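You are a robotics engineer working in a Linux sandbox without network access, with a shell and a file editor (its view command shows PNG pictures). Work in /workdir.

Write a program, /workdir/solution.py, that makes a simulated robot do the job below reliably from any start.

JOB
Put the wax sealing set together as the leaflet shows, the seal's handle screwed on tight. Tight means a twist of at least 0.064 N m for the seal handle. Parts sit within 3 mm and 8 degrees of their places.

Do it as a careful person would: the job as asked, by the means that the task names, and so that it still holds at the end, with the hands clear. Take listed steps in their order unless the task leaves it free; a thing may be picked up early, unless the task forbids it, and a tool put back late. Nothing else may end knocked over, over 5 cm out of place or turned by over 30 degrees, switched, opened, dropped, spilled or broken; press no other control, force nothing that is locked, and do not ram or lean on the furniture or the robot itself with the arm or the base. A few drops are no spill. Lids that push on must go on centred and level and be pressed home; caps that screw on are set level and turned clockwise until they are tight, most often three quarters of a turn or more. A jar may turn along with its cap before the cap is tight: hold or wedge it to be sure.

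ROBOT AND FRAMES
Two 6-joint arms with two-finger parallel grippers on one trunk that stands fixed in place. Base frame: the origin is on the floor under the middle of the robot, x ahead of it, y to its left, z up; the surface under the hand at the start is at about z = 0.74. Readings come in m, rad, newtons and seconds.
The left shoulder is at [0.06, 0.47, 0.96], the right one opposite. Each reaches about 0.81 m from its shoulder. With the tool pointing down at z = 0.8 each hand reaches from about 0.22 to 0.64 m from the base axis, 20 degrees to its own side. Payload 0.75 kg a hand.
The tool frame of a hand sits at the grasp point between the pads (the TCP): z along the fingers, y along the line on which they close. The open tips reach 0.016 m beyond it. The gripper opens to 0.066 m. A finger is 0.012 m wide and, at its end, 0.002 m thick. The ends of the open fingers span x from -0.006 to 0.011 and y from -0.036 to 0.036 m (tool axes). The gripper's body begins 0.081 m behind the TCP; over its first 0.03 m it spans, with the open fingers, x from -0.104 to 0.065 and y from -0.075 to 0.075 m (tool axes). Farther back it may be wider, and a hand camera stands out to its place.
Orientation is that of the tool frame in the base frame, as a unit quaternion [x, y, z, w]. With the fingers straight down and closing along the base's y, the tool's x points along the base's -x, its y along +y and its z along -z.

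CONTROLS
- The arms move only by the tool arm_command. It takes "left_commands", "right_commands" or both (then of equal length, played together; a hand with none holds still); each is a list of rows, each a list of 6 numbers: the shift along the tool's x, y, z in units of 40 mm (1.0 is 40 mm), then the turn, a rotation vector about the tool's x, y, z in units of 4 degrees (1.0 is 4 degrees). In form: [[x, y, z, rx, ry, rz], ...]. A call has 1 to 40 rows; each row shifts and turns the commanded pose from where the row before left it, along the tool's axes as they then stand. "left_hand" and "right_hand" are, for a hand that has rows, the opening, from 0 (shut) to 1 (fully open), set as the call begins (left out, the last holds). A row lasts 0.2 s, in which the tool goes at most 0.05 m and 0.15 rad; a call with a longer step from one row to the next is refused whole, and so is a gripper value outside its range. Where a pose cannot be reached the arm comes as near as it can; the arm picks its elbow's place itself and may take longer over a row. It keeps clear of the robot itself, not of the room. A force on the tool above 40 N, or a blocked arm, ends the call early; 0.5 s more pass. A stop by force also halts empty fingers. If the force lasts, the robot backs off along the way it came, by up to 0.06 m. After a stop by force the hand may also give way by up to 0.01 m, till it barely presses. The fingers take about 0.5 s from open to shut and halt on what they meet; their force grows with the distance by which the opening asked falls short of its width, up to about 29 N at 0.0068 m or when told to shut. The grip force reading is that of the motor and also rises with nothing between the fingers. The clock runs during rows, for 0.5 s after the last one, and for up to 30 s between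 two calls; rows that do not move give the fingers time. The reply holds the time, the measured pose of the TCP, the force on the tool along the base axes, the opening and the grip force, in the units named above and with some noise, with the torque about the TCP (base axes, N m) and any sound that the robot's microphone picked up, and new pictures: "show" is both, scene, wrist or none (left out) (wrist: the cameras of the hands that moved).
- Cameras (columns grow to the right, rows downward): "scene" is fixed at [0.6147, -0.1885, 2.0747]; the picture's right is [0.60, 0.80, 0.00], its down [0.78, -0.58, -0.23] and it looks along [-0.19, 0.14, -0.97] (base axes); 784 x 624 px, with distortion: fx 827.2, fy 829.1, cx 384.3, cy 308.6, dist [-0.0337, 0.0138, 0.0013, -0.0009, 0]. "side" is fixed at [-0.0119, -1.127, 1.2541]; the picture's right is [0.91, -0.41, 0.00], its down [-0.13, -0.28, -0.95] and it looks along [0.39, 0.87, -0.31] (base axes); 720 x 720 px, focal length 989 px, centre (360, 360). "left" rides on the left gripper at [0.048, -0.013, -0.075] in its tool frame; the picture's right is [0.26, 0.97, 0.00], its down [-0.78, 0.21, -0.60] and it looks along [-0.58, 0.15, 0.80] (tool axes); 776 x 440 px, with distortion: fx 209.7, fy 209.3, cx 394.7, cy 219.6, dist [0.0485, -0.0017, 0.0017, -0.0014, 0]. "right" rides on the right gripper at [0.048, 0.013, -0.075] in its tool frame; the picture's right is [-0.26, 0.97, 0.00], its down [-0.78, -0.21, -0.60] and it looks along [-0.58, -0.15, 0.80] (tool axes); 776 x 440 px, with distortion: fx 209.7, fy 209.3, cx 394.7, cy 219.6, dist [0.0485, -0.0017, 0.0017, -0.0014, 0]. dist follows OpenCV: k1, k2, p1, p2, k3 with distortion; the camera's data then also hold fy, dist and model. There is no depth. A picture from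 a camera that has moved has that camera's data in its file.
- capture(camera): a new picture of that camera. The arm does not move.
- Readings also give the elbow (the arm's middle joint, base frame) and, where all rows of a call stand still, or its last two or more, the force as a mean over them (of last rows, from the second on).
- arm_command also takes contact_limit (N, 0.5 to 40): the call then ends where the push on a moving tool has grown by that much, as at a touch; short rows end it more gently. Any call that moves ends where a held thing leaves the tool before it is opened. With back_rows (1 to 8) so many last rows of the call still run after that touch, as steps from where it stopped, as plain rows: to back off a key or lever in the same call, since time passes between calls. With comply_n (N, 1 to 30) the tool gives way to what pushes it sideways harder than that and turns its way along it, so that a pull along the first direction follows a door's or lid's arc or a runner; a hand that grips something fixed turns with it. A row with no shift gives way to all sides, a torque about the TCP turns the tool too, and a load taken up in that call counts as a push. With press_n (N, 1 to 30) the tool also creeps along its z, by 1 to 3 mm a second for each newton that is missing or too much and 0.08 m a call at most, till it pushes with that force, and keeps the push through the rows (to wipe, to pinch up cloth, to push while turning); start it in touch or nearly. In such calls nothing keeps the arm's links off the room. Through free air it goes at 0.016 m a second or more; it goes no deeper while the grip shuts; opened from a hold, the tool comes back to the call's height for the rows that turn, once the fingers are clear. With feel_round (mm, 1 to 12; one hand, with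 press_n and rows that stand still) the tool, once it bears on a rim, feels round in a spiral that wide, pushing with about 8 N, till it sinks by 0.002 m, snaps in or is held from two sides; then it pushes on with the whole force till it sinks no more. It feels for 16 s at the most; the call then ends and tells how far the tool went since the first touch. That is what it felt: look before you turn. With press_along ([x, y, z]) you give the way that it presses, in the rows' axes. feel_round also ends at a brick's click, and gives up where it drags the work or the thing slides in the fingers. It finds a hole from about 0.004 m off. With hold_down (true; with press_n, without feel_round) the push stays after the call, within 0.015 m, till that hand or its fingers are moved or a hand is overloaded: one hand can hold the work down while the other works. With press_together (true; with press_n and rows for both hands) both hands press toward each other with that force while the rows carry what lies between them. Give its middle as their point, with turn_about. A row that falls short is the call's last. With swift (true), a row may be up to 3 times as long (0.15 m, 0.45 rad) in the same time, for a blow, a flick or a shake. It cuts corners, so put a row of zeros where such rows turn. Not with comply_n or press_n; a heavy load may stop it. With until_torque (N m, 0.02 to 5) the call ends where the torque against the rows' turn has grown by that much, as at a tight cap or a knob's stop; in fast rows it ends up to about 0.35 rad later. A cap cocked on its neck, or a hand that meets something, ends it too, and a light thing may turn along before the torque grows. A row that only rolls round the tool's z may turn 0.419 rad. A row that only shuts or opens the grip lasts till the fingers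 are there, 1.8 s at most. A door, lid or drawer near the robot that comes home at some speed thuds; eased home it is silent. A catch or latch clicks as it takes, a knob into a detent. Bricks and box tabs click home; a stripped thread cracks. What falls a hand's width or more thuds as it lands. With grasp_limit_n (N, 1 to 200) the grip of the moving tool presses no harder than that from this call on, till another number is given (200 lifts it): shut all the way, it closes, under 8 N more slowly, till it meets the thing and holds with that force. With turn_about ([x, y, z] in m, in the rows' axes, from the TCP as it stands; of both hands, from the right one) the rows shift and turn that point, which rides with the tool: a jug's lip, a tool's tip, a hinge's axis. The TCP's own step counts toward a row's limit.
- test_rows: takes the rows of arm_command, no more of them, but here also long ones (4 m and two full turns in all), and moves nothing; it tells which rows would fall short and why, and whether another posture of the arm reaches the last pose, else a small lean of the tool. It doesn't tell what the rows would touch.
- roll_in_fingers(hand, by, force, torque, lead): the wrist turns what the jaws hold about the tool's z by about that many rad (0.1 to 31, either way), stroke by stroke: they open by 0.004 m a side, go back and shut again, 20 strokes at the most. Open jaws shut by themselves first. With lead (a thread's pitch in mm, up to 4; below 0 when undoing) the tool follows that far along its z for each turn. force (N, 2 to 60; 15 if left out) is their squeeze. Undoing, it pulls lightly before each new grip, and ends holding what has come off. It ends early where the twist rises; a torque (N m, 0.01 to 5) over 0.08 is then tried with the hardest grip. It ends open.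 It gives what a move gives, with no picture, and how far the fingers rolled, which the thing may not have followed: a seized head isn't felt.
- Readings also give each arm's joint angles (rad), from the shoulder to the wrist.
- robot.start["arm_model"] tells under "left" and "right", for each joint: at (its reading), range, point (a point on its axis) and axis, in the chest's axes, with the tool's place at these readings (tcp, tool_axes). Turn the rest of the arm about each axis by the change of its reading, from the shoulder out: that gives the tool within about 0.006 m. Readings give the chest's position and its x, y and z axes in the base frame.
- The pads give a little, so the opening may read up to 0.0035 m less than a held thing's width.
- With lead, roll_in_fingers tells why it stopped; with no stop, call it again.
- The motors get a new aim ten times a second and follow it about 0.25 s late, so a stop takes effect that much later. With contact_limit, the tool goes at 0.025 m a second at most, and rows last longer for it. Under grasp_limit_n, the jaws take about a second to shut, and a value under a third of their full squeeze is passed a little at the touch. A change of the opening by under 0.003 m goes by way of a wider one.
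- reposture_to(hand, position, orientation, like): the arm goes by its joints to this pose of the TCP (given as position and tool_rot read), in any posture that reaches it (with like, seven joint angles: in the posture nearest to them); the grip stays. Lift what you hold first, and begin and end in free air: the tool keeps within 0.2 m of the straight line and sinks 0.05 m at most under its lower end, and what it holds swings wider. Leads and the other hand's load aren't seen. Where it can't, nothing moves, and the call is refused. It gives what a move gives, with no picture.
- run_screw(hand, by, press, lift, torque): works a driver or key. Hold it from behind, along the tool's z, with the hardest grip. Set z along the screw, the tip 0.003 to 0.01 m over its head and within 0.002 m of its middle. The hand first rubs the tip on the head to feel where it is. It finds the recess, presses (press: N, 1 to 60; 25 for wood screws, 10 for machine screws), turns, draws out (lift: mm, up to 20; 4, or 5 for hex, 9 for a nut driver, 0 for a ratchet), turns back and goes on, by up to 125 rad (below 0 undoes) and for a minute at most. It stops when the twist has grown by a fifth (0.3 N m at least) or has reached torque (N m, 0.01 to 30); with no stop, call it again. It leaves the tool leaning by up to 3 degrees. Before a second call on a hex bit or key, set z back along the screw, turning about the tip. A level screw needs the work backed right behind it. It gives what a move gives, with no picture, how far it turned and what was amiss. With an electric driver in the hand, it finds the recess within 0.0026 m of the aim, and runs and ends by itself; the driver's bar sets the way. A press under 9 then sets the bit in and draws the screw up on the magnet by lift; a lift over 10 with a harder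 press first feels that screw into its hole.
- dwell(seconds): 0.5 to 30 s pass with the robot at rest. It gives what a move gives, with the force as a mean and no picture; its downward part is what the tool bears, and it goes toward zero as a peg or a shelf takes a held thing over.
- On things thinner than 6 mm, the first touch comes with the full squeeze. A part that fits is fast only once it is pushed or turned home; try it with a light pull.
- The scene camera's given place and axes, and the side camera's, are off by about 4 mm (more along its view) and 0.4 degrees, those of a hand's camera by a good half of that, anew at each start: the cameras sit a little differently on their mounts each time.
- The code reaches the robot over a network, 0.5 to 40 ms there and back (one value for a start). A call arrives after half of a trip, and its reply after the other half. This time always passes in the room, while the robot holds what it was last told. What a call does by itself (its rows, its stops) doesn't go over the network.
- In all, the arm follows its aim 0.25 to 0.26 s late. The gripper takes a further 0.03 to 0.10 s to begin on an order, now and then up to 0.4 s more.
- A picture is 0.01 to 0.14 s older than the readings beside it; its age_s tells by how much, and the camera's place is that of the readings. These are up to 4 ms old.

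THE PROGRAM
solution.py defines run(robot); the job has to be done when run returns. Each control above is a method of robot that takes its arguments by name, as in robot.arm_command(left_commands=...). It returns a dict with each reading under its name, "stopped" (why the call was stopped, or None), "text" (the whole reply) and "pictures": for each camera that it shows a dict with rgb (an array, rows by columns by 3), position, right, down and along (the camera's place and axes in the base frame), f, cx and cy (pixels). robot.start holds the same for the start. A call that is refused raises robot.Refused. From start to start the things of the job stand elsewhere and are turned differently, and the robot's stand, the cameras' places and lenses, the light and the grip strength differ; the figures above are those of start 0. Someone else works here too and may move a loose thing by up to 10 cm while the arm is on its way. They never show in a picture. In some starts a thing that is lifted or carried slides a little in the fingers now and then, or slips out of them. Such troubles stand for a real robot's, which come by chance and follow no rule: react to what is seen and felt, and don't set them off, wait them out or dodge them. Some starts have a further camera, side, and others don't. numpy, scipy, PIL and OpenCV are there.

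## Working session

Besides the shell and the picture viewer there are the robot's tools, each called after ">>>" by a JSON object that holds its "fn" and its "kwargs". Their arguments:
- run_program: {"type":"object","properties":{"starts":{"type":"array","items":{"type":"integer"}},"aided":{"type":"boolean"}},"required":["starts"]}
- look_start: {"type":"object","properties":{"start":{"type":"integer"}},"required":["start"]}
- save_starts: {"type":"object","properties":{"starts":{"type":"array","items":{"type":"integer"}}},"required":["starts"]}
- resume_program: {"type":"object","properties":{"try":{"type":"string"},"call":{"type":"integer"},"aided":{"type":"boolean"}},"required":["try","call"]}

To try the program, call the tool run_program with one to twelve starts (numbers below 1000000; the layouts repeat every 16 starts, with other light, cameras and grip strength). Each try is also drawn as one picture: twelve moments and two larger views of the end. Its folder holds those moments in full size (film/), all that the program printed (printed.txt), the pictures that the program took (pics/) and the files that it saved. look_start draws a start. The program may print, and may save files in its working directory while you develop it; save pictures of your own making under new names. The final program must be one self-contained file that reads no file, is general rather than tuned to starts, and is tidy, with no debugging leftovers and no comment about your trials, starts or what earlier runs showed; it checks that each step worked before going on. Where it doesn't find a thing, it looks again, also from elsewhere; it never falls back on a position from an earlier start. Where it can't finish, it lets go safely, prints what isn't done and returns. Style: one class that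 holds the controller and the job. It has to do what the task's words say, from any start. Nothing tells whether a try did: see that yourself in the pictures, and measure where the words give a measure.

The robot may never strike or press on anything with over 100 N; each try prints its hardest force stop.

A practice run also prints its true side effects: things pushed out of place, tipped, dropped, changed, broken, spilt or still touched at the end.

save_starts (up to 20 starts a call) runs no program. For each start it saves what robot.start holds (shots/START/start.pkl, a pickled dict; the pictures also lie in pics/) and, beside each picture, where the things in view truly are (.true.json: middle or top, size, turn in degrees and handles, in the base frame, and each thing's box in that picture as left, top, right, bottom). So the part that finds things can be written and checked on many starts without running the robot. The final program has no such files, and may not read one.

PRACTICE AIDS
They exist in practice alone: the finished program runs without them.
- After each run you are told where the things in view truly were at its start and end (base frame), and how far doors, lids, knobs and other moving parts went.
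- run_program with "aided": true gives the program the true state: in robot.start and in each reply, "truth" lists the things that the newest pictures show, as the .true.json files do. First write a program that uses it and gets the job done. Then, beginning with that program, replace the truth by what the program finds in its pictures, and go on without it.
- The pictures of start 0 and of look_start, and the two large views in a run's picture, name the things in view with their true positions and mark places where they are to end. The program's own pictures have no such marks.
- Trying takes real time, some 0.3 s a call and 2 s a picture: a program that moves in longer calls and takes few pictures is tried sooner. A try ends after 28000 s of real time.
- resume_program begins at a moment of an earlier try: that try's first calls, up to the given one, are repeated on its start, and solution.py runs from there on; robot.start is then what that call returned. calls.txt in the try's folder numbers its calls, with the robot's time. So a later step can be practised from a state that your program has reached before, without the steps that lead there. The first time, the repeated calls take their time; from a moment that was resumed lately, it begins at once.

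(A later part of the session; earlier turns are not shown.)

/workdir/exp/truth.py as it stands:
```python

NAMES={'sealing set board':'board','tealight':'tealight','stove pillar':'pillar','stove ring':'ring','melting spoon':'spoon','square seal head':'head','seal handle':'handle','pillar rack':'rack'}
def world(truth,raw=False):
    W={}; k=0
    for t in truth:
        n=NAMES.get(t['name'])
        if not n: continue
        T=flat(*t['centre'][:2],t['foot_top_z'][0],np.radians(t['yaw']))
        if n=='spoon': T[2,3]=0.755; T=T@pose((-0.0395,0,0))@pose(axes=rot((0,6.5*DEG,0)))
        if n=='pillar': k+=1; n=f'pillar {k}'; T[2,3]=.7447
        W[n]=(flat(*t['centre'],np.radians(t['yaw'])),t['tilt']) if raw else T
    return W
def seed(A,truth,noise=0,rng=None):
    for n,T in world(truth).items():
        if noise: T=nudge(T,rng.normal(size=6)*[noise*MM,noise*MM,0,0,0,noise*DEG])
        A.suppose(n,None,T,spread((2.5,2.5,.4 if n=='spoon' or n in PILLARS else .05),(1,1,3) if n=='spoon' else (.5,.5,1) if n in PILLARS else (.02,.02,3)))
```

```bash
cd /workdir; ls; wc -l src/*.py; cat mk.sh; ls runs | tail -20
```

```text
__pycache__
bias.py
brief.py
calib.py
dev.py
ed.py
exp
fr.py
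kin.py
mk.sh
old
pics
runs
shares.py
shots
snap.py
solution.py
src
start0
t1.py
t10.py
t11.py
t12.py
t13.py
t14.py
t15.py
t16.py
t17.py
t18.py
t19.py
t2.py
t20.py
t21.py
t22.py
t23.py
t24.py
t25.py
t26.py
t27.py
t28.py
t29.py
t3.py
t30.py
t31.py
t32.py
t4.py
t5.py
t6.py
t7.py
t8.py
t9.py
tools.py
v
  533 src/a_geo.py
  118 src/a_scene.py
  215 src/b_belief.py
  179 src/c_move.py
  164 src/d_find.py
  172 src/e_hand.py
  190 src/f_job.py
 1571 total
#!/bin/sh
cd /workdir; cat src/*.py exp/truth.py exp/log.py "$@" > solution.py; python -m py_compile solution.py
024_start23
024_start8
025_start36
025_start37
025_start38
025_start39
025_start40
025_start41
025_start42
025_start43
025_start44
025_start45
025_start46
025_start47
026_start44
026_start45
026_start46
026_start48
026_start49
026_start50
```

```bash
cd /workdir; cat src/a_geo.py src/b_belief.py
```

```text
"""Puts the wax sealing set together: tealight, pillars, ring, spoon, seal head, seal handle.

The program keeps one belief (an extended Kalman filter) about the arms' joint errors, the cameras'
mounts and the pose of every part. Each picture corrects it by matching the parts' edges, and every
grasp and every placing is steered by that belief and checked in a new picture.
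"""
from itertools import product
from types import SimpleNamespace

import cv2
import numpy as np
from scipy.optimize import linprog
from scipy.spatial import cKDTree
from scipy.spatial.transform import Rotation

MM, DEG = 1e-3, np.pi / 180
UP = np.array([0.0, 0.0, 1.0])
TABLE, LEAFLET_LEAN = 0.74, 26 * DEG


# ------------------------------------------------------------------ rigid motions

def rot(vector):
    return cv2.Rodrigues(np.array(vector, float))[0]


def rotvec(matrix):
    return Rotation.from_matrix(matrix).as_rotvec()


def pose(position=(0, 0, 0), axes=None):
    T = np.eye(4)
    T[:3, 3] = position
    if axes is not None:
        T[:3, :3] = axes
    return T


def flat(x, y, z, yaw=0.0):
    return pose((x, y, z), rot((0, 0, yaw)))


def inv(T):
    return pose(-T[:3, :3].T @ T[:3, 3], T[:3, :3].T)


def apply(T, points):
    return np.asarray(points, float) @ T[:3, :3].T + T[:3, 3]


def nudge(T, step):
    """T shifted by step[:3] and turned about its own origin by step[3:], both in the outer axes."""
    return pose(T[:3, 3] + step[:3], rot(step[3:]) @ T[:3, :3])


def gap(A, B):
    """The step that nudges A to B."""
    return np.r_[B[:3, 3] - A[:3, 3], rotvec(B[:3, :3] @ A[:3, :3].T)]


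def raised(T, height):
    return pose(T[:3, 3] + height * UP, T[:3, :3])


def yaw_of(T):
    return np.arctan2(T[1, 0], T[0, 0])


def tilt_of(T):
    return np.arccos(np.clip(T[..., 2, 2], -1, 1))


def wrap(angle, period=2 * np.pi):
    return (angle + period / 2) % period - period / 2


def norm(v):
    return np.linalg.norm(v, axis=-1)


def unit(v):
    return v / np.maximum(norm(v), 1e-12)[..., None]


def heading(angle):
    return np.stack([np.cos(angle), np.sin(angle), np.zeros_like(angle, float)], -1)


def circle(radius, height, count=8):
    return radius * heading((np.arange(count) + 0.5) * 2 * np.pi / count) + height * UP


def lever(point):
    """Turns a small motion given at the origin into the same motion given at point."""
    A = np.eye(6)
    A[:3, 3:] = np.cross(point, np.eye(3))
    return A


def spread(shift, turn):
    """Variances of a pose from its doubt in mm and degrees (one number or three for each)."""
    return np.diag(np.r_[np.ones(3) * shift * MM, np.ones(3) * turn * DEG] ** 2)


# ------------------------------------------------------------------ solids and their edges

def edge_rows(points, tangents, one, other, sharp):
    """Edge samples as rows of point, tangent, the normals of the two faces, and whether they form a crease."""
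    return np.stack(np.broadcast_arrays(points, tangents, one, other, np.full(3, float(sharp))), 1)


def lathe(profile, at=(0, 0, 0), axes=None, hole=False, bands=(), unseen=()):
    """A solid of revolution, or a round hole, from (radius, height) pairs in mm, bottom first."""
    r, z = np.array(profile, float).T * MM
    frame = pose(np.array(at) * MM, axes)
    back = inv(frame)
    walls = unit(np.c_[np.diff(z), -np.diff(r)]) * (-1 if hole else 1)
    faces = np.vstack([[0, 1 if hole else -1], walls, [0, 1]])
    rims = [np.zeros((0, 5, 3))]
    for i in set(range(len(r))) - set(unseen):
        out = heading(np.linspace(0, 2 * np.pi, max(16, int(2 * np.pi * r[i] / MM)), endpoint=False))
        one, other = ((m[0] * out + m[1] * UP) @ frame[:3, :3].T for m in faces[i:i + 2])
        rims.append(edge_rows(apply(frame, r[i] * out + z[i] * UP), np.cross(UP, out) @ frame[:3, :3].T,
                              one, other, faces[i] @ faces[i + 1] < 0.75 or i in bands))
    heights = np.zeros(0) if hole else np.arange(z[0] + MM / 2, z[-1], MM)
    radii, slopes = np.interp(heights, z, r), walls[np.searchsorted(z, heights) - 1]

    def depth(points):
        p = apply(back, points)
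        side = np.interp(p[..., 2], z, r) - np.hypot(p[..., 0], p[..., 1])
        return np.minimum(np.minimum(side, z[-1] - p[..., 2] + hole), p[..., 2] - z[0])

    def flanks(eye):
        eye = apply(back, eye)
        cosine = (radii - slopes[:, 1] / slopes[:, 0] * (eye[2] - heights)) / (np.hypot(*eye[:2]) + 1e-9)
        stride = max(1, int(0.6 * norm(eye) / (np.hypot(*eye[:2]) + MM)))
        for side in (-1, 1):
            out = heading(np.arctan2(eye[1], eye[0]) + side * np.arccos(np.clip(cosine, -1, 1)))
            rows = np.stack([radii[:, None] * out + heights[:, None] * UP - back[:3, 3],
                             slopes[:, :1] * UP - slopes[:, 1:] * out, out], 1)
            yield rows[np.abs(cosine) < 0.97][::stride] @ frame[:3, :3].T

    sides = [apply(frame, circle(radius, height)) for radius, height in zip(radii[4::7], heights[4::7])]
    return SimpleNamespace(hole=hole, depth=depth, rims=np.concatenate(rims), flanks=flanks, sides=sides)


def slab(size, at=(0, 0, 0), radius=0.0, hole=False):
    """A box, or a pocket, with its upright edges rounded; sizes in mm, at is the middle of its base."""
    half, height, at, radius = np.array(size[:2]) / 2 * MM, size[2] * MM, np.array(at) * MM, radius * MM
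    arc = np.linspace(0, np.pi / 2, 7) if radius else [0.0]
    corners = np.array([at + np.r_[(half - radius) * sign, 0] + radius * heading(a + k * np.pi / 2)
                        for k, sign in enumerate([(1, 1), (-1, 1), (-1, -1), (1, -1)]) for a in arc])
    sides = np.roll(corners, -1, 0) - corners
    walls = unit(np.cross(sides, UP)) * (-1 if hole else 1)

    def line(start, along, one, other, sharp=True):
        count = max(1, round(norm(along) / MM))
        return edge_rows(start + (np.arange(count)[:, None] + 0.5) / count * along, unit(along), one, other, sharp)

    rims = [line(c, s, w, UP if hole else -UP) for c, s, w in zip(corners, sides, walls)]
    rims += [line(c + height * UP, s, w, UP) for c, s, w in zip(corners, sides, walls)]
    if not hole:
        rims += [line(c, height * UP, walls[i], walls[i - 1], not radius) for i, c in enumerate(corners)]

    def depth(points):
        p = points - at
        x, y = (np.abs(p[..., k]) - half[k] + radius for k in (0, 1))
        side = radius - np.hypot(np.maximum(x, 0), np.maximum(y, 0)) - np.minimum(np.maximum(x, y), 0)
        return np.minimum(np.minimum(side, height - p[..., 2] + hole), p[..., 2])

    return SimpleNamespace(hole=hole, depth=depth, rims=np.concatenate(rims), flanks=lambda eye: (), sides=[])


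def shape(*pieces):
    """Solids less holes, with the box round them all and points on their skin."""
    rims = np.concatenate([piece.rims for piece in pieces])
    body = SimpleNamespace(pieces=pieces, rims=rims, low=rims[:, 0].min(0) - MM, high=rims[:, 0].max(0) + MM)
    top = np.array(list(product(*(np.arange(body.low[k], body.high[k], 5 * MM) for k in (0, 1)), [body.high[2] - MM])))
    sides = [points for piece in pieces for points in piece.sides]
    body.skin = np.concatenate([rims[::4, 0], top[depth_in(body, top) > -0.5 * MM], *sides])
    return body


def depth_in(body, points):
    """About how far the points lie inside a shape; below 0 outside."""
    depth = np.max([piece.depth(points) for piece in body.pieces if not piece.hole], 0)
    for piece in body.pieces:
        if piece.hole:
            depth = np.minimum(depth, -piece.depth(points))
    return depth


def hidden_by(body, points, eye):
    """Which points a shape hides from eye (all in the shape's frame)."""
    ray = unit(eye - points) + 1e-9
    a, b = (body.low - points) / ray, (body.high - points) / ray
    near = np.maximum(np.minimum(a, b).max(1), 0.3 * MM)
    far = np.minimum(np.maximum(a, b).min(1), norm(eye - points))
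    hidden = far > near
    if hidden.any():
        t = near[hidden, None] + (far - near)[hidden, None] * np.linspace(0, 1, 20) ** 1.5
        hidden[hidden] = (depth_in(body, points[hidden, None] + t[..., None] * ray[hidden, None]) > 0.12 * MM).any(1)
    return hidden


# ------------------------------------------------------------------ the arms

SIDES, OTHER = {"left": 1, "right": -1}, {"left": "right", "right": "left"}
UPPER_ARM, FOREARM, HAND = np.array([0.05955, 0, 0.3]), 0.3, 0.1997
LOW, HIGH = np.array([-2.9, -1.75, 0.55, -2.9, 0.2, -2.9]), np.array([2.9, 1.18, 3.0, 2.9, 2.1, 2.9])
SAG, FRICTION = np.array([0, -16, 7, 0, -7, 0]) * 1e-3, np.array([1.5, 19, 2.5, 1, 1.5, 1.5]) * 1e-3
STIFFNESS, MOST_LAG = np.array([43, 265, 227, 20, 70, 10]), np.array([35, 60, 90, 35, 70, 35]) * 1e-3
JAW, TIP = 0.066, np.array([2.8, 0, 16.5]) * MM
MOUNTS = {"left": pose(np.array([47.7, -12.6, -75.2]) * MM, rot(np.array([-31.15, -23.96, 72.42]) * DEG)),
          "right": pose(np.array([47.7, 12.6, -75.2]) * MM, rot(np.array([-25.65, -33.38, 100.8]) * DEG))}
FINGER = np.array([[(7.7, 0, 16.6), (7.7, 2.6, 16.5), (-2, 2.6, 16.5), (-2, 0, 16.6)],
                   [(17.6, 4.5, -32), (17.6, 23, -32), (-19.5, 23, -32), (-19.5, 4.8, -32)],
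                   [(23, 5, -42), (24, 28, -42), (-23, 28, -42), (-23, 5.8, -42)],
                   [(24, 6, -72), (24, 34, -72), (-30, 34, -60), (-30, 7, -60)]]) * MM
HOUSING = np.array([list(product(x, y, z)) for x, y, z in [
    ((-30, 30), (-75, 75), (-130, -72)), ((30, 65), (-36, 36), (-120, -72)), ((-112, -30), (-32, 32), (-145, -81))]]) * MM
FINGER_EDGES = np.array([[(7.95, 3.2, 15), (13.6, 14.8, -12.6)], [(-3, 0.33, 13.9), (-21.7, 5.4, -38.3)]]) * MM


def shoulder(hand):
    return np.array([0.06, 0.47 * SIDES[hand], 0.96])


def forward(hand, q):
    """The tool's pose at these joint angles, a point on each joint's axis, and the axes."""
    roll, pitch = -SIDES[hand] * UP, np.array([0.0, 1.0, 0.0])
    links = (0 * UP, UPPER_ARM, FOREARM * UP, 0 * UP, 0 * UP, HAND * UP)
    R, p, points, axes = np.eye(3), shoulder(hand), [], []
    for axis, angle, link in zip((roll, pitch, pitch, roll, pitch, roll), q, links):
        points.append(p)
        axes.append(R @ axis)
        R = R @ rot(axis * angle)
        p = p + R @ link
    return pose(p, R), np.array(points), np.array(axes)


def jacobian(hand, q, point):
    """How the tool moves at a point (base frame) with each joint."""
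    _, points, axes = forward(hand, q)
    return np.c_[np.cross(axes, point - points), axes].T


def backward(hand, T):
    """The joint angles for poses of the tool, elbow up; the arm is stretched where it falls short."""
    x, y, z = np.moveaxis(T[..., :3, 3] - HAND * T[..., :3, 2] - shoulder(hand), -1, 0)
    upper, crank = norm(UPPER_ARM), np.arctan2(UPPER_ARM[0], UPPER_ARM[2])
    bend = np.arccos(np.clip((x * x + y * y + z * z - upper ** 2 - FOREARM ** 2) / (2 * upper * FOREARM), -1, 1))
    swing = np.arctan2(y, x)
    lift = np.arctan2(np.hypot(x, y), z) - np.arctan2(FOREARM * np.sin(bend), upper + FOREARM * np.cos(bend))
    out, sine, cosine = heading(swing), np.sin(lift + bend)[..., None], np.cos(lift + bend)[..., None]
    M = np.stack([cosine * out - sine * UP, np.cross(UP, out), sine * out + cosine * UP], -2) @ T[..., :3, :3]
    s = -SIDES[hand]
    return np.stack([s * swing, lift - crank, bend + crank, s * np.arctan2(M[..., 1, 2], M[..., 0, 2]),
                     tilt_of(M), s * np.arctan2(M[..., 2, 1], -M[..., 2, 0])], -1)


def bearing(hand, point):
    """The azimuth of a point as seen from a shoulder."""
    return np.arctan2(*(point - shoulder(hand))[1::-1])


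def pointing(tip, azimuth, lean):
    """The tool's pose with the fingertips at tip, leaning toward azimuth, closing along a level line."""
    R = rot((0, 0, azimuth)) @ rot((0, np.pi - lean, 0))
    return pose(np.asarray(tip) - R @ TIP, R)


def both_fingers(points, width):
    """Points of one finger, given from its inner face, on both fingers at this opening."""
    return np.array([(points + [0, width / 2, 0]) * [1, side, 1] for side in (1, -1)])


def depth_in_hand(points, width):
    """About how far points (tool frame) lie inside the hand; below 0 outside."""
    x, y, z = points[:, 0], np.abs(points[:, 1]) - width / 2, points[:, 2]
    front, back, inner, outer = (np.interp(-z, -FINGER[:, 0, 2], FINGER[:, corner, axis])
                                 for corner, axis in ((0, 0), (2, 0), (0, 1), (1, 1)))
    depths = [np.min([front - x, x - back, y - inner, 0.9 * (outer - y), FINGER[0, 0, 2] - z], 0)]
    return np.max(depths + [np.minimum(points - box[0], box[-1] - points).min(1) for box in HOUSING], 0)


# ------------------------------------------------------------------ the parts

STOVE, POCKET = np.array([-36, 0, 0]), np.array([54, 0, 0])
HOLES = 31 * heading(np.array([90, 210, 330]) * DEG)
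RACK_HOLES = np.array([pose((x * MM, 0, 4.7 * MM)) for x in (-69, -23, 23, 69)])
PILLARS = ("pillar 1", "pillar 2", "pillar 3")
RODS = (*PILLARS, "handle")
SHAPES = {
    "board": shape(slab((170, 92, 14), radius=10.3), lathe([(19.6, 11.3), (19.6, 14)], STOVE, hole=True),
                   slab((25, 25, 3.6), POCKET + 10.4 * UP, hole=True),
                   *(lathe([(4, 6), (4, 14)], STOVE + at, hole=True, unseen=[0]) for at in HOLES)),
    "rack": shape(slab((180, 50, 11.7))),
    "tealight": shape(lathe([(18.7, 0), (18.7, 15)])),
    **dict.fromkeys(PILLARS, shape(lathe([(2.9, 0), (3.9, 1.8), (3.9, 7)], unseen=[2]), lathe([(6, 7), (6, 49)]),
                                   lathe([(3.9, 49), (3.9, 54.2), (2.9, 56)], unseen=[0]))),
    "ring": shape(lathe([(42, 0), (42, 9.7)]), lathe([(17, 0), (17, 9.7)], hole=True),
                  *(lathe([(4.4, 0), (4.4, 9.7)], at, hole=True) for at in HOLES)),
    "spoon": shape(lathe([(20.9, -1.8), (20.9, 0)]), lathe([(10, -14), (16, -1.8)], unseen=[1]),
                   lathe([(14.8, -1), (14.8, 0)], hole=True, unseen=[0]), slab((24.5, 5.7, 1.8), (32.9, 0, -1.8)),
                   lathe([(3.5, 0), (5.7, 7), (5.7, 55.3)], (44.9, 0, 0.3), rot((0, 88 * DEG, 0)))),
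    "head": shape(slab((23.8, 23.8, 12)), lathe([(2, 12), (2, 20.6)], unseen=[0])),
    "handle": shape(lathe([(7, 0), (7, 13.3), (6.3, 23.5), (11.6, 41.2), (11.85, 56.7), (8.9, 63.8)], bands=[1])),
}


def grips(pinch, width, azimuths=range(0, 360, 15), aside=(0,), rolls=(0,), cost=0.0):
    """Ways to take a part (mm, degrees), each as the tool's pose on it, the part's width there and a cost.

    pinch: where the fingertips take it; azimuths, aside, rolls: how the hand may face, stand off and roll.
    """
    return [(pointing((pinch + off * heading((azimuth + 90) * DEG) + 2 * np.sin(2 * lean) * UP) * MM, azimuth * DEG, lean)
             @ pose(TIP) @ pose(axes=rot((roll * DEG, 0, 0))) @ pose(-TIP), width * MM, cost)
            for off, azimuth, lean, roll in product(aside, azimuths, np.arange(0, 71, 5) * DEG, rolls)]


def side_grips(heights, width):
    """Ways to take a rod that lies with its x axis down: at these heights, at any slant, the hand either way round."""
    return [(flat(0, 0, height * MM, roll * DEG) @ pointing((2.5 * MM, 0, 0), 0, slant * DEG) @ pose(TIP)
< truncated lines 325-466 >
..."""
    turn, shift = poses[:, :3, :3].transpose(0, 2, 1), poses[:, None, :3, 3]
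    pixels = project(view, rows[:, 0] @ turn + shift)
    x, y = np.moveaxis(unit(project(view, (rows[:, 0] + 1e-4 * rows[:, 1]) @ turn + shift) - pixels), -1, 0)
    found = cv2.remap(edge_maps(view, blur), pixels.astype(np.float32), None, cv2.INTER_LINEAR)
    return np.maximum(found[..., 0] * (y * y - x * x) - found[..., 1] * 2 * x * y, -0.05).mean(1)


def nudged_poses(T, steps):
    poses = np.tile(T, (len(steps), 1, 1))
    poses[:, :3, :3] = Rotation.from_rotvec(steps[:, 3:]).as_matrix() @ T[:3, :3]
    poses[:, :3, 3] += steps[:, :3]
    return poses


def search_edges(view, T, rows, doubt, pixels, rng):
    """The step from T, drawn by its doubt (that many pixels wide), at which the edge rows fit best."""
    rows = rows[::max(1, len(rows) // 70)]
    root = np.linalg.cholesky(doubt)
    best, width, count = np.zeros((1, 6)), 1.2, int(np.clip(250 * pixels, 400, 3000))
    while True:
        draws = np.r_[best, best[rng.integers(len(best), size=count)] + width * rng.normal(size=(count, 6))]
        blur = int(np.clip(round(width * pixels / 3), 1, 3))
        scores = edge_scores(view, nudged_poses(T, draws @ root.T), rows, blur) - 0.002 * (draws ** 2).sum(1)
        best = draws[np.argsort(-scores)[:12]]
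        if width * pixels < 1.0:
            return root @ best[0]
        width, count = width * 0.45, max(400, count * 2 // 3)


def pixel_slopes(view, T, rows, normals):
    """How far each edge row moves along its normal in the picture for a step of T."""
    points = apply(T, rows[:, 0])
    slopes = np.column_stack([((project(view, points + step) - project(view, points)) * normals).sum(1) / 1e-5
                              for step in np.eye(3) * 1e-5])
    return np.c_[slopes, np.cross(points - T[:3, 3], slopes)]


def fit_edges(view, T, rows, doubt, step):
    """Refines the step from T; gives it, the picture's information on it, and the share of edges found."""
    prior = np.zeros((7, 7))
    prior[:6, :6], prior[6, 6] = np.linalg.inv(doubt), 1 / 0.25 ** 2
    guess, border = np.r_[step, 0.0], norm(rows[:, 2]) > 0
    for reach in (3, 2, 1.5):
        U = nudge(T, guess[:6])
        pixels, normals = edge_pixels(view, U, rows)
        slopes = np.c_[pixel_slopes(view, U, rows, normals), border]
        offsets, strength = find_edges(view, pixels, normals, reach)
        wanted = offsets + slopes[:, :6] @ guess[:6]
        trust = np.clip(strength / 0.25 - 0.6, 0, 1) / (0.3 ** 2 * max(2, len(rows) / 40))
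        for _ in range(3):
            misses = wanted - slopes @ guess
            weights = trust / (1 + (misses / (reach / 3)) ** 2) ** 2
            information = slopes.T @ (slopes * weights[:, None])
            guess = np.linalg.solve(information + prior, slopes.T @ (weights * wanted))
    swell = information[:6, 6]
    return (guess[:6], information[:6, :6] - np.outer(swell, swell) / (information[6, 6] + prior[6, 6]),
            np.mean((np.abs(misses) < 0.8) & (strength > 0.25)))


def locate(view, T, rows, doubt, rng):
    """Finds edge rows near the pose T (camera frame): the pose, the information on it, the share of edges."""
    doubt = doubt + spread(0.1, 0.1)
    slopes = pixel_slopes(view, T, rows, edge_pixels(view, T, rows)[1])
    pixels = np.sqrt(np.mean((slopes @ doubt * slopes).sum(1)))
    step = search_edges(view, T, rows, doubt, pixels, rng) if pixels > 0.9 else np.zeros(6)
    step, information, share = fit_edges(view, T, rows, doubt, step)
    return SimpleNamespace(pose=nudge(T, step), information=information, share=share)


BLOCKS = [hand + suffix for hand in SIDES for suffix in (" joints", "", " camera")] + ["scene", *SHAPES]
SLOT = {name: slice(6 * i, 6 * i + 6) for i, name in enumerate(BLOCKS)}
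FIT_DOUBT, NO_DOUBT, RESTING = spread(0.1, 0.1), spread(0, 0), spread((2, 2, 0.1), (0.05, 0.05, 3))
SHIFTED, SLID, JOLTED = spread((4, 4, 0.3), (0.3, 0.3, 6)), spread((2.5, 0.3, 2.5), (1, 7, 1)), spread(3, 5)
ABSENT, FOUND, PLAIN, FAINT = 0.42, 0.55, 0.75, {"tealight": 0.8}
CLEARANCE, PLAY, RELEASE, STROKE_OPENING = 0.016, 0.019, 0.014, 0.04
AWKWARD, WOBBLY = 20.0, 2.0
FIRM_TWIST, ROLL_FRICTION = 0.14, 0.03


class Assembler:
    """The controller and the job. A step that fails raises RuntimeError, and is tried again."""

    def __init__(self, robot):
        self.robot, self.reply = robot, robot.start
        self.rng = np.random.default_rng(0)
        self.local, self.parent = {}, {}
        self.cov = np.zeros((6 * len(BLOCKS),) * 2)
        self.offset = {hand: np.zeros(6) for hand in SIDES}
        self.joints = {hand: self.read_joints(hand) for hand in SIDES}
        self.aim = {hand: self.joints[hand].copy() for hand in SIDES}
        self.lag = {hand: SAG.copy() for hand in SIDES}
        self.friction = {hand: FRICTION.copy() for hand in SIDES}
        self.way = {hand: np.zeros(6) for hand in SIDES}
        for hand in SIDES:
            self.suppose(hand, None, pose(), spread(1, 0.2))
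            self.suppose(hand + " camera", hand, MOUNTS[hand], spread(2.3, 0.2))
            self.loosen(hand + " joints", np.diag(np.repeat([1.2, 2.8], 3) * DEG) ** 2)
        self.suppose("scene", None, make_view(robot.start["pictures"]["scene"]).given, spread((4, 4, 7), 0.4))
        self.calibrated, self.aligned = set(), set()
        self.lost, self.doubted, self.missed, self.left_at = set(SHAPES), set(), [], {}
        self.fumbles, self.turned, self.tight = 0, 0.0, False
        self.clutter, self.ground, self.leaflet = np.zeros((0, 3)), np.zeros((0, 3)), 0.59

    # -------------------------------------------------------------- the belief

    def suppose(self, name, parent, T, doubt):
        """Forgets what was known of a thing and takes it to be at T in its parent's frame."""
        self.local[name], self.parent[name] = T, parent
        self.cov[SLOT[name]] = self.cov[:, SLOT[name]] = 0
        self.loosen(name, doubt)

    def loosen(self, name, doubt):
        self.cov[SLOT[name], SLOT[name]] += doubt

    def frame(self, name):
        """A thing's pose in the base frame, and how it moves (at the base's origin) with the belief."""
        J = np.zeros((6, len(self.cov)))
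        if name is None:
            return pose(), J
        if name in SIDES:
            q = self.joints[name] + self.offset[name]
            outer, J[:, SLOT[name + " joints"]] = forward(name, q)[0], jacobian(name, q, np.zeros(3))
        else:
            outer, J = self.frame(self.parent[name])
        T = outer @ self.local[name]
        J[:, SLOT[name]] = lever(-T[:3, 3]) @ np.kron(np.eye(2), outer[:3, :3])
        return T, J

    def where(self, name):
        return self.frame(name)[0]

    def relative(self, name, other):
        """A thing's pose in another's frame, and how a step of it there follows from the belief."""
        (T, J), (U, K) = self.frame(name), self.frame(other)
        return inv(U) @ T, np.kron(np.eye(2), U[:3, :3].T) @ lever(T[:3, 3]) @ (J - K)

    def attach(self, name, parent):
        """From now on the thing moves with this parent."""
        change = np.eye(len(self.cov))
        self.local[name], change[SLOT[name]] = self.relative(name, parent)
        self.parent[name], self.cov = parent, change @ self.cov @ change.T

    def relabel(self, name, turn):
        """Gives a part other axes, by a turn that leaves its shape as it is."""
        T, change = self.local[name], np.eye(len(self.cov))
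        change[SLOT[name], SLOT[name]] = lever(T[:3, :3] @ turn[:3, 3])
        self.local[name], self.cov = T @ turn, change @ self.cov @ change.T

    def correct(self, name, other, found, information):
        """Takes in that a thing is at the pose found in another's frame, with that information."""
        total = np.zeros(len(self.cov))
        for _ in range(3):
            T, J = self.relative(name, other)
            gain = self.cov @ J.T
            doubt = J @ gain + FIT_DOUBT
            change = gain @ np.linalg.solve(doubt, gap(T, found) + J @ total) - total
            total += change
            for hand in SIDES:
                self.offset[hand] += change[SLOT[hand + " joints"]]
            for thing in self.local:
                self.local[thing] = nudge(self.local[thing], change[SLOT[thing]])
        self.cov -= gain @ np.linalg.solve(np.eye(6) + information @ doubt, information) @ gain.T
        self.cov = (self.cov + self.cov.T) / 2

    def read_joints(self, hand):
        return backward(hand, pose(self.reply[hand + "_position"],
                                   Rotation.from_quat(self.reply[hand + "_tool_rot"]).as_matrix()))

    def width(self, hand):
        return self.reply[hand + "_grip_width"]

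    def note_joints(self, hand, q):
        """The arm has gone to these readings; the farther it went, the less is known of its errors."""
        change = np.abs(q - self.joints[hand])
        self.joints[hand] = q
        self.loosen(hand + " joints", np.diag(np.minimum(change, 0.6)) * (0.15 * DEG) ** 2)
        kept = np.exp(-change @ [2, 2, 1, 0.5, 0.5, 0.3])
        self.cov[SLOT[hand]] *= kept
        self.cov[:, SLOT[hand]] *= kept
        self.local[hand] = nudge(pose(), kept * gap(pose(), self.local[hand]))
        self.loosen(hand, (1 - kept ** 2) * spread(1, 0.2) + spread(0.1, 0.02))

    # -------------------------------------------------------------- seeing

    def parts(self):
        return [name for name in SHAPES if name in self.local]

    def edges_of(self, view, name, T=None):
        """The edge rows that the view should show of a thing, where it is believed to be or at T."""
        back = inv(self.where(view.camera))
        others = [(SHAPES[other], back @ self.where(other)) for other in self.parts() if other != name]
        return outline(view, SHAPES[name], back @ (self.where(name) if T is None else T), others)

    def measure(self, view, name, rows, extra=NO_DOUBT):
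        """Fits a thing's edge rows to the picture, within the belief's doubt and an extra one of its own."""
        T, J = self.relative(name, view.camera)
        own = J[:, SLOT[name]]
        fit = locate(view, T, rows, J @ self.cov @ J.T + own @ extra @ own.T, self.rng)
        fit.extra, fit.share = extra, fit.share / FAINT.get(name, 1)
        return fit

    def accept(self, view, name, fit):
        self.loosen(name, fit.extra)
        self.correct(name, view.camera, fit.pose, fit.information)

    def turn_ring(self, view):
        """Only its three small holes tell how the ring is turned, so all turns are tried."""
        T, turns = self.relative("ring", view.camera)[0], np.arange(-60, 60) * DEG
        scores = edge_scores(view, np.array([T @ flat(0, 0, 0, turn) for turn in turns]), RING_HOLES, 1)
        if scores.max() > 1.15 * scores[np.abs(turns) < 2.5 * DEG].max() + 0.01:
            self.local["ring"] = self.local["ring"] @ flat(0, 0, 0, turns[scores.argmax()])

    def take_in(self, view, needed=()):
        """Matches every part that the view shows enough of, the plainest first; gives those found.

        A needed part that fits poorly is sought more widely. A part on the board that does not show is doubted.
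        """
        counts = {name: len(self.edges_of(view, name)) for name in self.parts()}
        found = []
        for name in sorted(counts, key=counts.get, reverse=True):
            if counts[name] < 20 or len(rows := self.edges_of(view, name)) < 20:
                continue
            fit = self.measure(view, name, rows)
            moved = SLID if self.parent[name] in SIDES else SHIFTED
            for extra, below, least in [(NO_DOUBT, PLAIN, FOUND), (moved, 0.9, 0.6), (JOLTED, 0.7, 0.7), (5 * moved, 0.7, PLAIN)]:
                if name in needed and fit.share < below:
                    wider = self.measure(view, name, rows, extra)
                    fit = wider if wider.share > max(fit.share + 0.08, least) else fit
            if fit.share >= (FOUND if name in needed else PLAIN):
                self.accept(view, name, fit)
                if name == "ring" and name in needed:
                    self.turn_ring(view)
                self.doubted.discard(name)
                found.append(name)
            elif fit.share < ABSENT and len(rows) > 50 and self.parent[name] == "board":
                self.doubted.add(name)
        return found

    def find_fingers(self, view, hand):
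        """Finds how the camera sits on the hand from the fingers' edges."""
        ends = both_fingers(FINGER_EDGES, self.width(hand)).reshape(-1, 2, 3)
        rows = np.array([(a + t * (b - a), unit(b - a), 0 * a) for a, b in ends for t in np.linspace(0, 1, 20)])
        fit = self.measure(view, hand, rows)
        if fit.share >= PLAIN:
            self.accept(view, hand, fit)
            self.calibrated.add(hand)

    def capture(self, camera):
        """A new view from the scene camera with the arms masked, or from a hand's with its fingers masked."""
        view = make_view(self.robot.capture(camera=camera)["pictures"][camera])
        view.camera = camera + " camera" * (camera in SIDES)
        if camera in SIDES:
            self.note_joints(camera, backward(camera, view.given @ inv(MOUNTS[camera])))
            if camera not in self.calibrated:
                self.find_fingers(view, camera)
            for finger in apply(inv(self.local[view.camera]), both_fingers(FINGER, self.width(camera))):
                for k in range(len(finger) - 1):
                    mask_hull(view, finger[k:k + 2], 3)
        for hand in SIDES if camera == "scene" else ():
            back, joints = inv(self.where(camera)), forward(hand, self.joints[hand])[1]
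            for box in [*HOUSING, *both_fingers(FINGER, self.width(hand))]:
                mask_hull(view, apply(back @ self.where(hand), box), 7)
            for link in (joints[1:3], joints[2:4], np.array([joints[4], apply(self.where(hand), -0.13 * UP)])):
                mask_hull(view, apply(back, link), 42)
        return view

    def look(self, hand, *needed, wanted=()):
        """Takes a picture with a hand's camera into the belief; it has to show the needed parts."""
        if name := self.held(hand):
            if not self.holds(hand, name):
                raise RuntimeError(f"the {name} has slipped from the fingers")
            self.loosen(name, spread(0.15, 0.3))
        found = self.take_in(self.capture(hand), {*needed, *wanted})
        if missing := set(needed) - set(found):
            raise self.loss("not where it should be", *missing)
        return found

    def loss(self, trouble, *names):
        """Counts these things as lost, notes where they were missed, and gives the error to raise."""
        self.lost.update(names)
        self.missed += [(name, apply(self.where(name), LOOKS[name].patches.mean(0))[:2]) for name in names]
        return RuntimeError(f"{trouble}: {', '.join(sorted(names))}")
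```

```bash
cd /workdir; sed -n 320,470p src/a_geo.py
```

```text
def side_grips(heights, width):
    """Ways to take a rod that lies with its x axis down: at these heights, at any slant, the hand either way round."""
    return [(flat(0, 0, height * MM, roll * DEG) @ pointing((2.5 * MM, 0, 0), 0, slant * DEG) @ pose(TIP)
             @ flat(0, 0, 0, turn) @ pose(-TIP), width * MM, 1.0)
            for height, roll, slant, turn in product(heights, (-15, 0, 15), range(20, 161, 5), (0, np.pi))]


def labellings(name, T):
    """The turns that leave a part at T as it is and suit its grips: a fallen rod gets its x axis down."""
    if name not in RODS or tilt_of(T) < 45 * DEG:
        return [pose()]
    roll = flat(0, 0, 0, np.arctan2(-T[2, 1], -T[2, 0]))
    return [roll, roll @ pose(56 * MM * UP, rot((np.pi, 0, 0)))][:1 + (name in PILLARS)]


def part(seat, turns, entry, ways, short=0.0):
    """How a part is handled (mm, degrees).

    seat: its place on the board; turns: by how much it may be turned there; entry: how far over its seat
    it first meets the work; ways: its grips; short: how far over its seat it is let go.
    """
    seats = [flat(*np.array(seat[:3], float) * MM, (seat[3] + turn) * DEG) for turn in range(0, 360, turns)]
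    grasps, widths, costs = map(np.array, zip(*ways))
    return SimpleNamespace(seats=np.array(seats), turns=turns * DEG, entry=entry * MM, short=short * MM,
                           grasps=grasps, widths=widths, costs=costs)


PARTS = {
    "tealight": part((-36, 0, 11.3, 0), 15, 2.7, grips((0, 0, 8), 37.5)),
    **{name: part((*(STOVE + at)[:2], 7, 0), 15, 7, grips((0, 0, 30), 12) + side_grips((28, 39), 12))
       for name, at in zip(PILLARS, HOLES)},
    "ring": part((-36, 0, 56, 0), 120, 7, grips((0, 0, 4), 25, aside=(-29.5, 29.5))),
    "spoon": part((-36, 0, 67.5, -35), 360, 12, grips((62, 0, -2), 11.4, (0, 180), rolls=range(-30, 31, 10)), 2.5),
    "head": part((54, 0, 10.4, 0), 90, 3.6, grips((0, 0, 7.5), 24, (0, 90, 180, 270)) + grips((0, 0, 14.5), 4, cost=0.8)),
    "handle": part((54, 0, 27.3, 0), 15, 3.7, grips((0, 0, 43), 23.5) + side_grips([47], 23.5)),
}
UNDER = {"ring": PILLARS, "handle": ("head",)}
RING_HOLES = np.concatenate([piece.rims[len(piece.rims) // 2:] for piece in SHAPES["ring"].pieces[2:]])
KNOB, PAD, HANDLE_HOME = np.array([0, 0, 52]) * MM, np.array([0, 0, 8]) * MM, 23.4 * MM


# ------------------------------------------------------------------ pictures

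def make_view(picture):
    """A picture with its lens, the place given for it, and an empty mask of what hides the room."""
    u, _, v = np.linalg.svd(np.column_stack([picture["right"], picture["down"], picture["along"]]))
    rgb = np.asarray(picture["rgb"])
    return SimpleNamespace(
        rgb=rgb, size=np.array(rgb.shape[1::-1]), given=pose(picture["position"], u @ v),
        focal=np.array([picture["f"], picture.get("fy", picture["f"])]),
        centre=np.array([picture["cx"], picture["cy"]]), dist=np.array(picture.get("dist", np.zeros(5)), float),
        tones=cv2.GaussianBlur(rgb.astype(np.float32), (0, 0), 0.6), masked=np.zeros(rgb.shape[:2], np.uint8),
        maps={})


def project(view, points):
    """Pixels of points given in the camera's frame."""
    z = np.maximum(points[..., 2], 1e-3)
    x, y = np.clip(points[..., 0] / z, -3, 3), np.clip(points[..., 1] / z, -3, 3)
    k1, k2, p1, p2, k3 = view.dist
    r = x * x + y * y
    gain = 1 + r * (k1 + r * (k2 + r * k3))
    return np.stack([x * gain + 2 * p1 * x * y + p2 * (r + 2 * x * x),
                     y * gain + 2 * p2 * x * y + p1 * (r + 2 * y * y)], -1) * view.focal + view.centre


def shows(view, pixels):
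    index = np.clip(np.rint(pixels), 0, view.size - 1).astype(int)
    return ((pixels > 3) & (pixels < view.size - 4)).all(-1) & (view.masked[index[..., 1], index[..., 0]] == 0)


def mask_hull(view, points, margin):
    hull = cv2.convexHull(np.rint(project(view, points.reshape(-1, 3))).astype(np.int32))
    cv2.fillConvexPoly(view.masked, hull, 1)
    cv2.polylines(view.masked, [hull], True, 1, 2 * margin + 1)


def outline(view, body, T, others=()):
    """The edges that the view shows of a shape at T (camera frame), as rows of point, tangent, outward."""
    eye = inv(T)[:3, 3]
    stride = max(1, round(2.4 * norm(eye - (body.low + body.high) / 2) / view.focal[0] / MM))
    rims = body.rims[::stride]
    one, other = (((eye - rims[:, 0]) * rims[:, k]).sum(1) > 0 for k in (2, 3))
    border = one != other
    edge = border | (one & other & (rims[:, 4, 0] > 0))
    rows = np.stack([rims[:, 0], rims[:, 1], (rims[:, 2] + rims[:, 3]) * border[:, None]], 1)[edge]
    rows = np.concatenate([rows] + [f[::stride] for piece in body.pieces for f in piece.flanks(eye)])
    seen = apply(T, rows[:, 0])
    rows = rows[(seen[:, 2] > 0.02) & shows(view, project(view, seen))]
    for blocker, U in [(body, T), *others]:
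        back = inv(U)
        rows = rows[~hidden_by(blocker, apply(back @ T, rows[:, 0]), back[:3, 3])]
    if len(rows) < 2:
        return rows
    pixels, normals = edge_pixels(view, T, rows)
    a, b = cKDTree(pixels).query_pairs(3.2, output_type="ndarray").T
    aside = np.abs(((pixels[a] - pixels[b]) * normals[a]).sum(1))
    behind = np.abs(((rows[a, 0] - rows[b, 0]) * unit(eye - rows[a, 0])).sum(1))
    twins = (np.abs((normals[a] * normals[b]).sum(1)) > 0.9) & ((aside > 0.6) | (behind > 2 * stride * MM))
    blurred = np.r_[a[twins], b[twins]]
    return np.delete(rows, blurred[norm(rows[blurred, 2]) == 0], 0)


def edge_pixels(view, T, rows):
    """Where edge rows fall in the picture, and their normals there, pointing out of the shape."""
    pixels, ahead, out = (project(view, apply(T, rows[:, 0] + step * 1e-4)) for step in (0, rows[:, 1], rows[:, 2]))
    normals = unit(ahead - pixels)[:, ::-1] * [1, -1]
    return pixels, normals * np.where(((out - pixels) * normals).sum(1) < 0, -1, 1)[:, None]


def find_edges(view, pixels, normals, reach):
    """For each pixel the offset of the likeliest edge along its normal, and that edge's strength."""
    offsets = np.arange(-reach - 1, reach + 1.01, 0.5)
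    profile = 0
    for side in (-0.7, 0.7):
        at = (pixels + side * normals[:, ::-1] * [1, -1])[:, None] + normals[:, None] * offsets[:, None]
        profile = profile + cv2.remap(view.tones, at.astype(np.float32), None, cv2.INTER_CUBIC,
                                      borderMode=cv2.BORDER_REPLICATE) / 2
    scale = 2 * np.sqrt(np.maximum(profile.mean(1, keepdims=True), 0) + 8)
    strength = norm((profile[:, 2:] - profile[:, :-2]) / scale)
    middle = strength[:, 1:-1]
    peak = (middle >= strength[:, :-2]) & (middle > strength[:, 2:])
    best = (peak * np.sqrt(middle) * np.exp(-0.5 * (offsets[2:-2] / (0.6 * reach)) ** 2)).argmax(1)
    index = np.arange(len(pixels))
    a, b, c = (strength[index, best + k] for k in range(3))
    return offsets[best + 2] + np.clip(0.25 * (c - a) / np.maximum(2 * b - a - c, 1e-6), -0.25, 0.25), b * peak[index, best]


def edge_maps(view, blur):
    """How much each pixel looks like an edge, as a vector at twice the angle of the edge's normal."""
    if not view.maps:
        roots = np.sqrt(view.tones + 8)
        dx, dy = cv2.Sobel(roots, -1, 1, 0, scale=1 / 8), cv2.Sobel(roots, -1, 0, 1, scale=1 / 8)
        xx, xy, yy = (cv2.transform(a * b, np.ones((1, 3))) for a, b in ((dx, dx), (dx, dy), (dy, dy)))
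        strength = np.sqrt(xx + yy) + 1e-6
        gain = strength / (strength + 0.35) / (cv2.magnitude(xx - yy, 2 * xy) + 1e-6)
        gain *= np.minimum(strength / cv2.dilate(strength, np.ones((3, 3))), 1) ** 2 * (view.masked == 0)
        view.maps[0] = np.dstack([(xx - yy) * gain, 2 * xy * gain])
    if blur not in view.maps:
        view.maps[blur] = cv2.GaussianBlur(view.maps[0], (0, 0), blur) * (1 + blur)
    return view.maps[blur]


def edge_scores(view, poses, rows, blur):
    """How well the edge rows fit the picture at each of many poses (camera frame)."""
    turn, shift = poses[:, :3, :3].transpose(0, 2, 1), poses[:, None, :3, 3]
    pixels = project(view, rows[:, 0] @ turn + shift)
    x, y = np.moveaxis(unit(project(view, (rows[:, 0] + 1e-4 * rows[:, 1]) @ turn + shift) - pixels), -1, 0)
    found = cv2.remap(edge_maps(view, blur), pixels.astype(np.float32), None, cv2.INTER_LINEAR)
```

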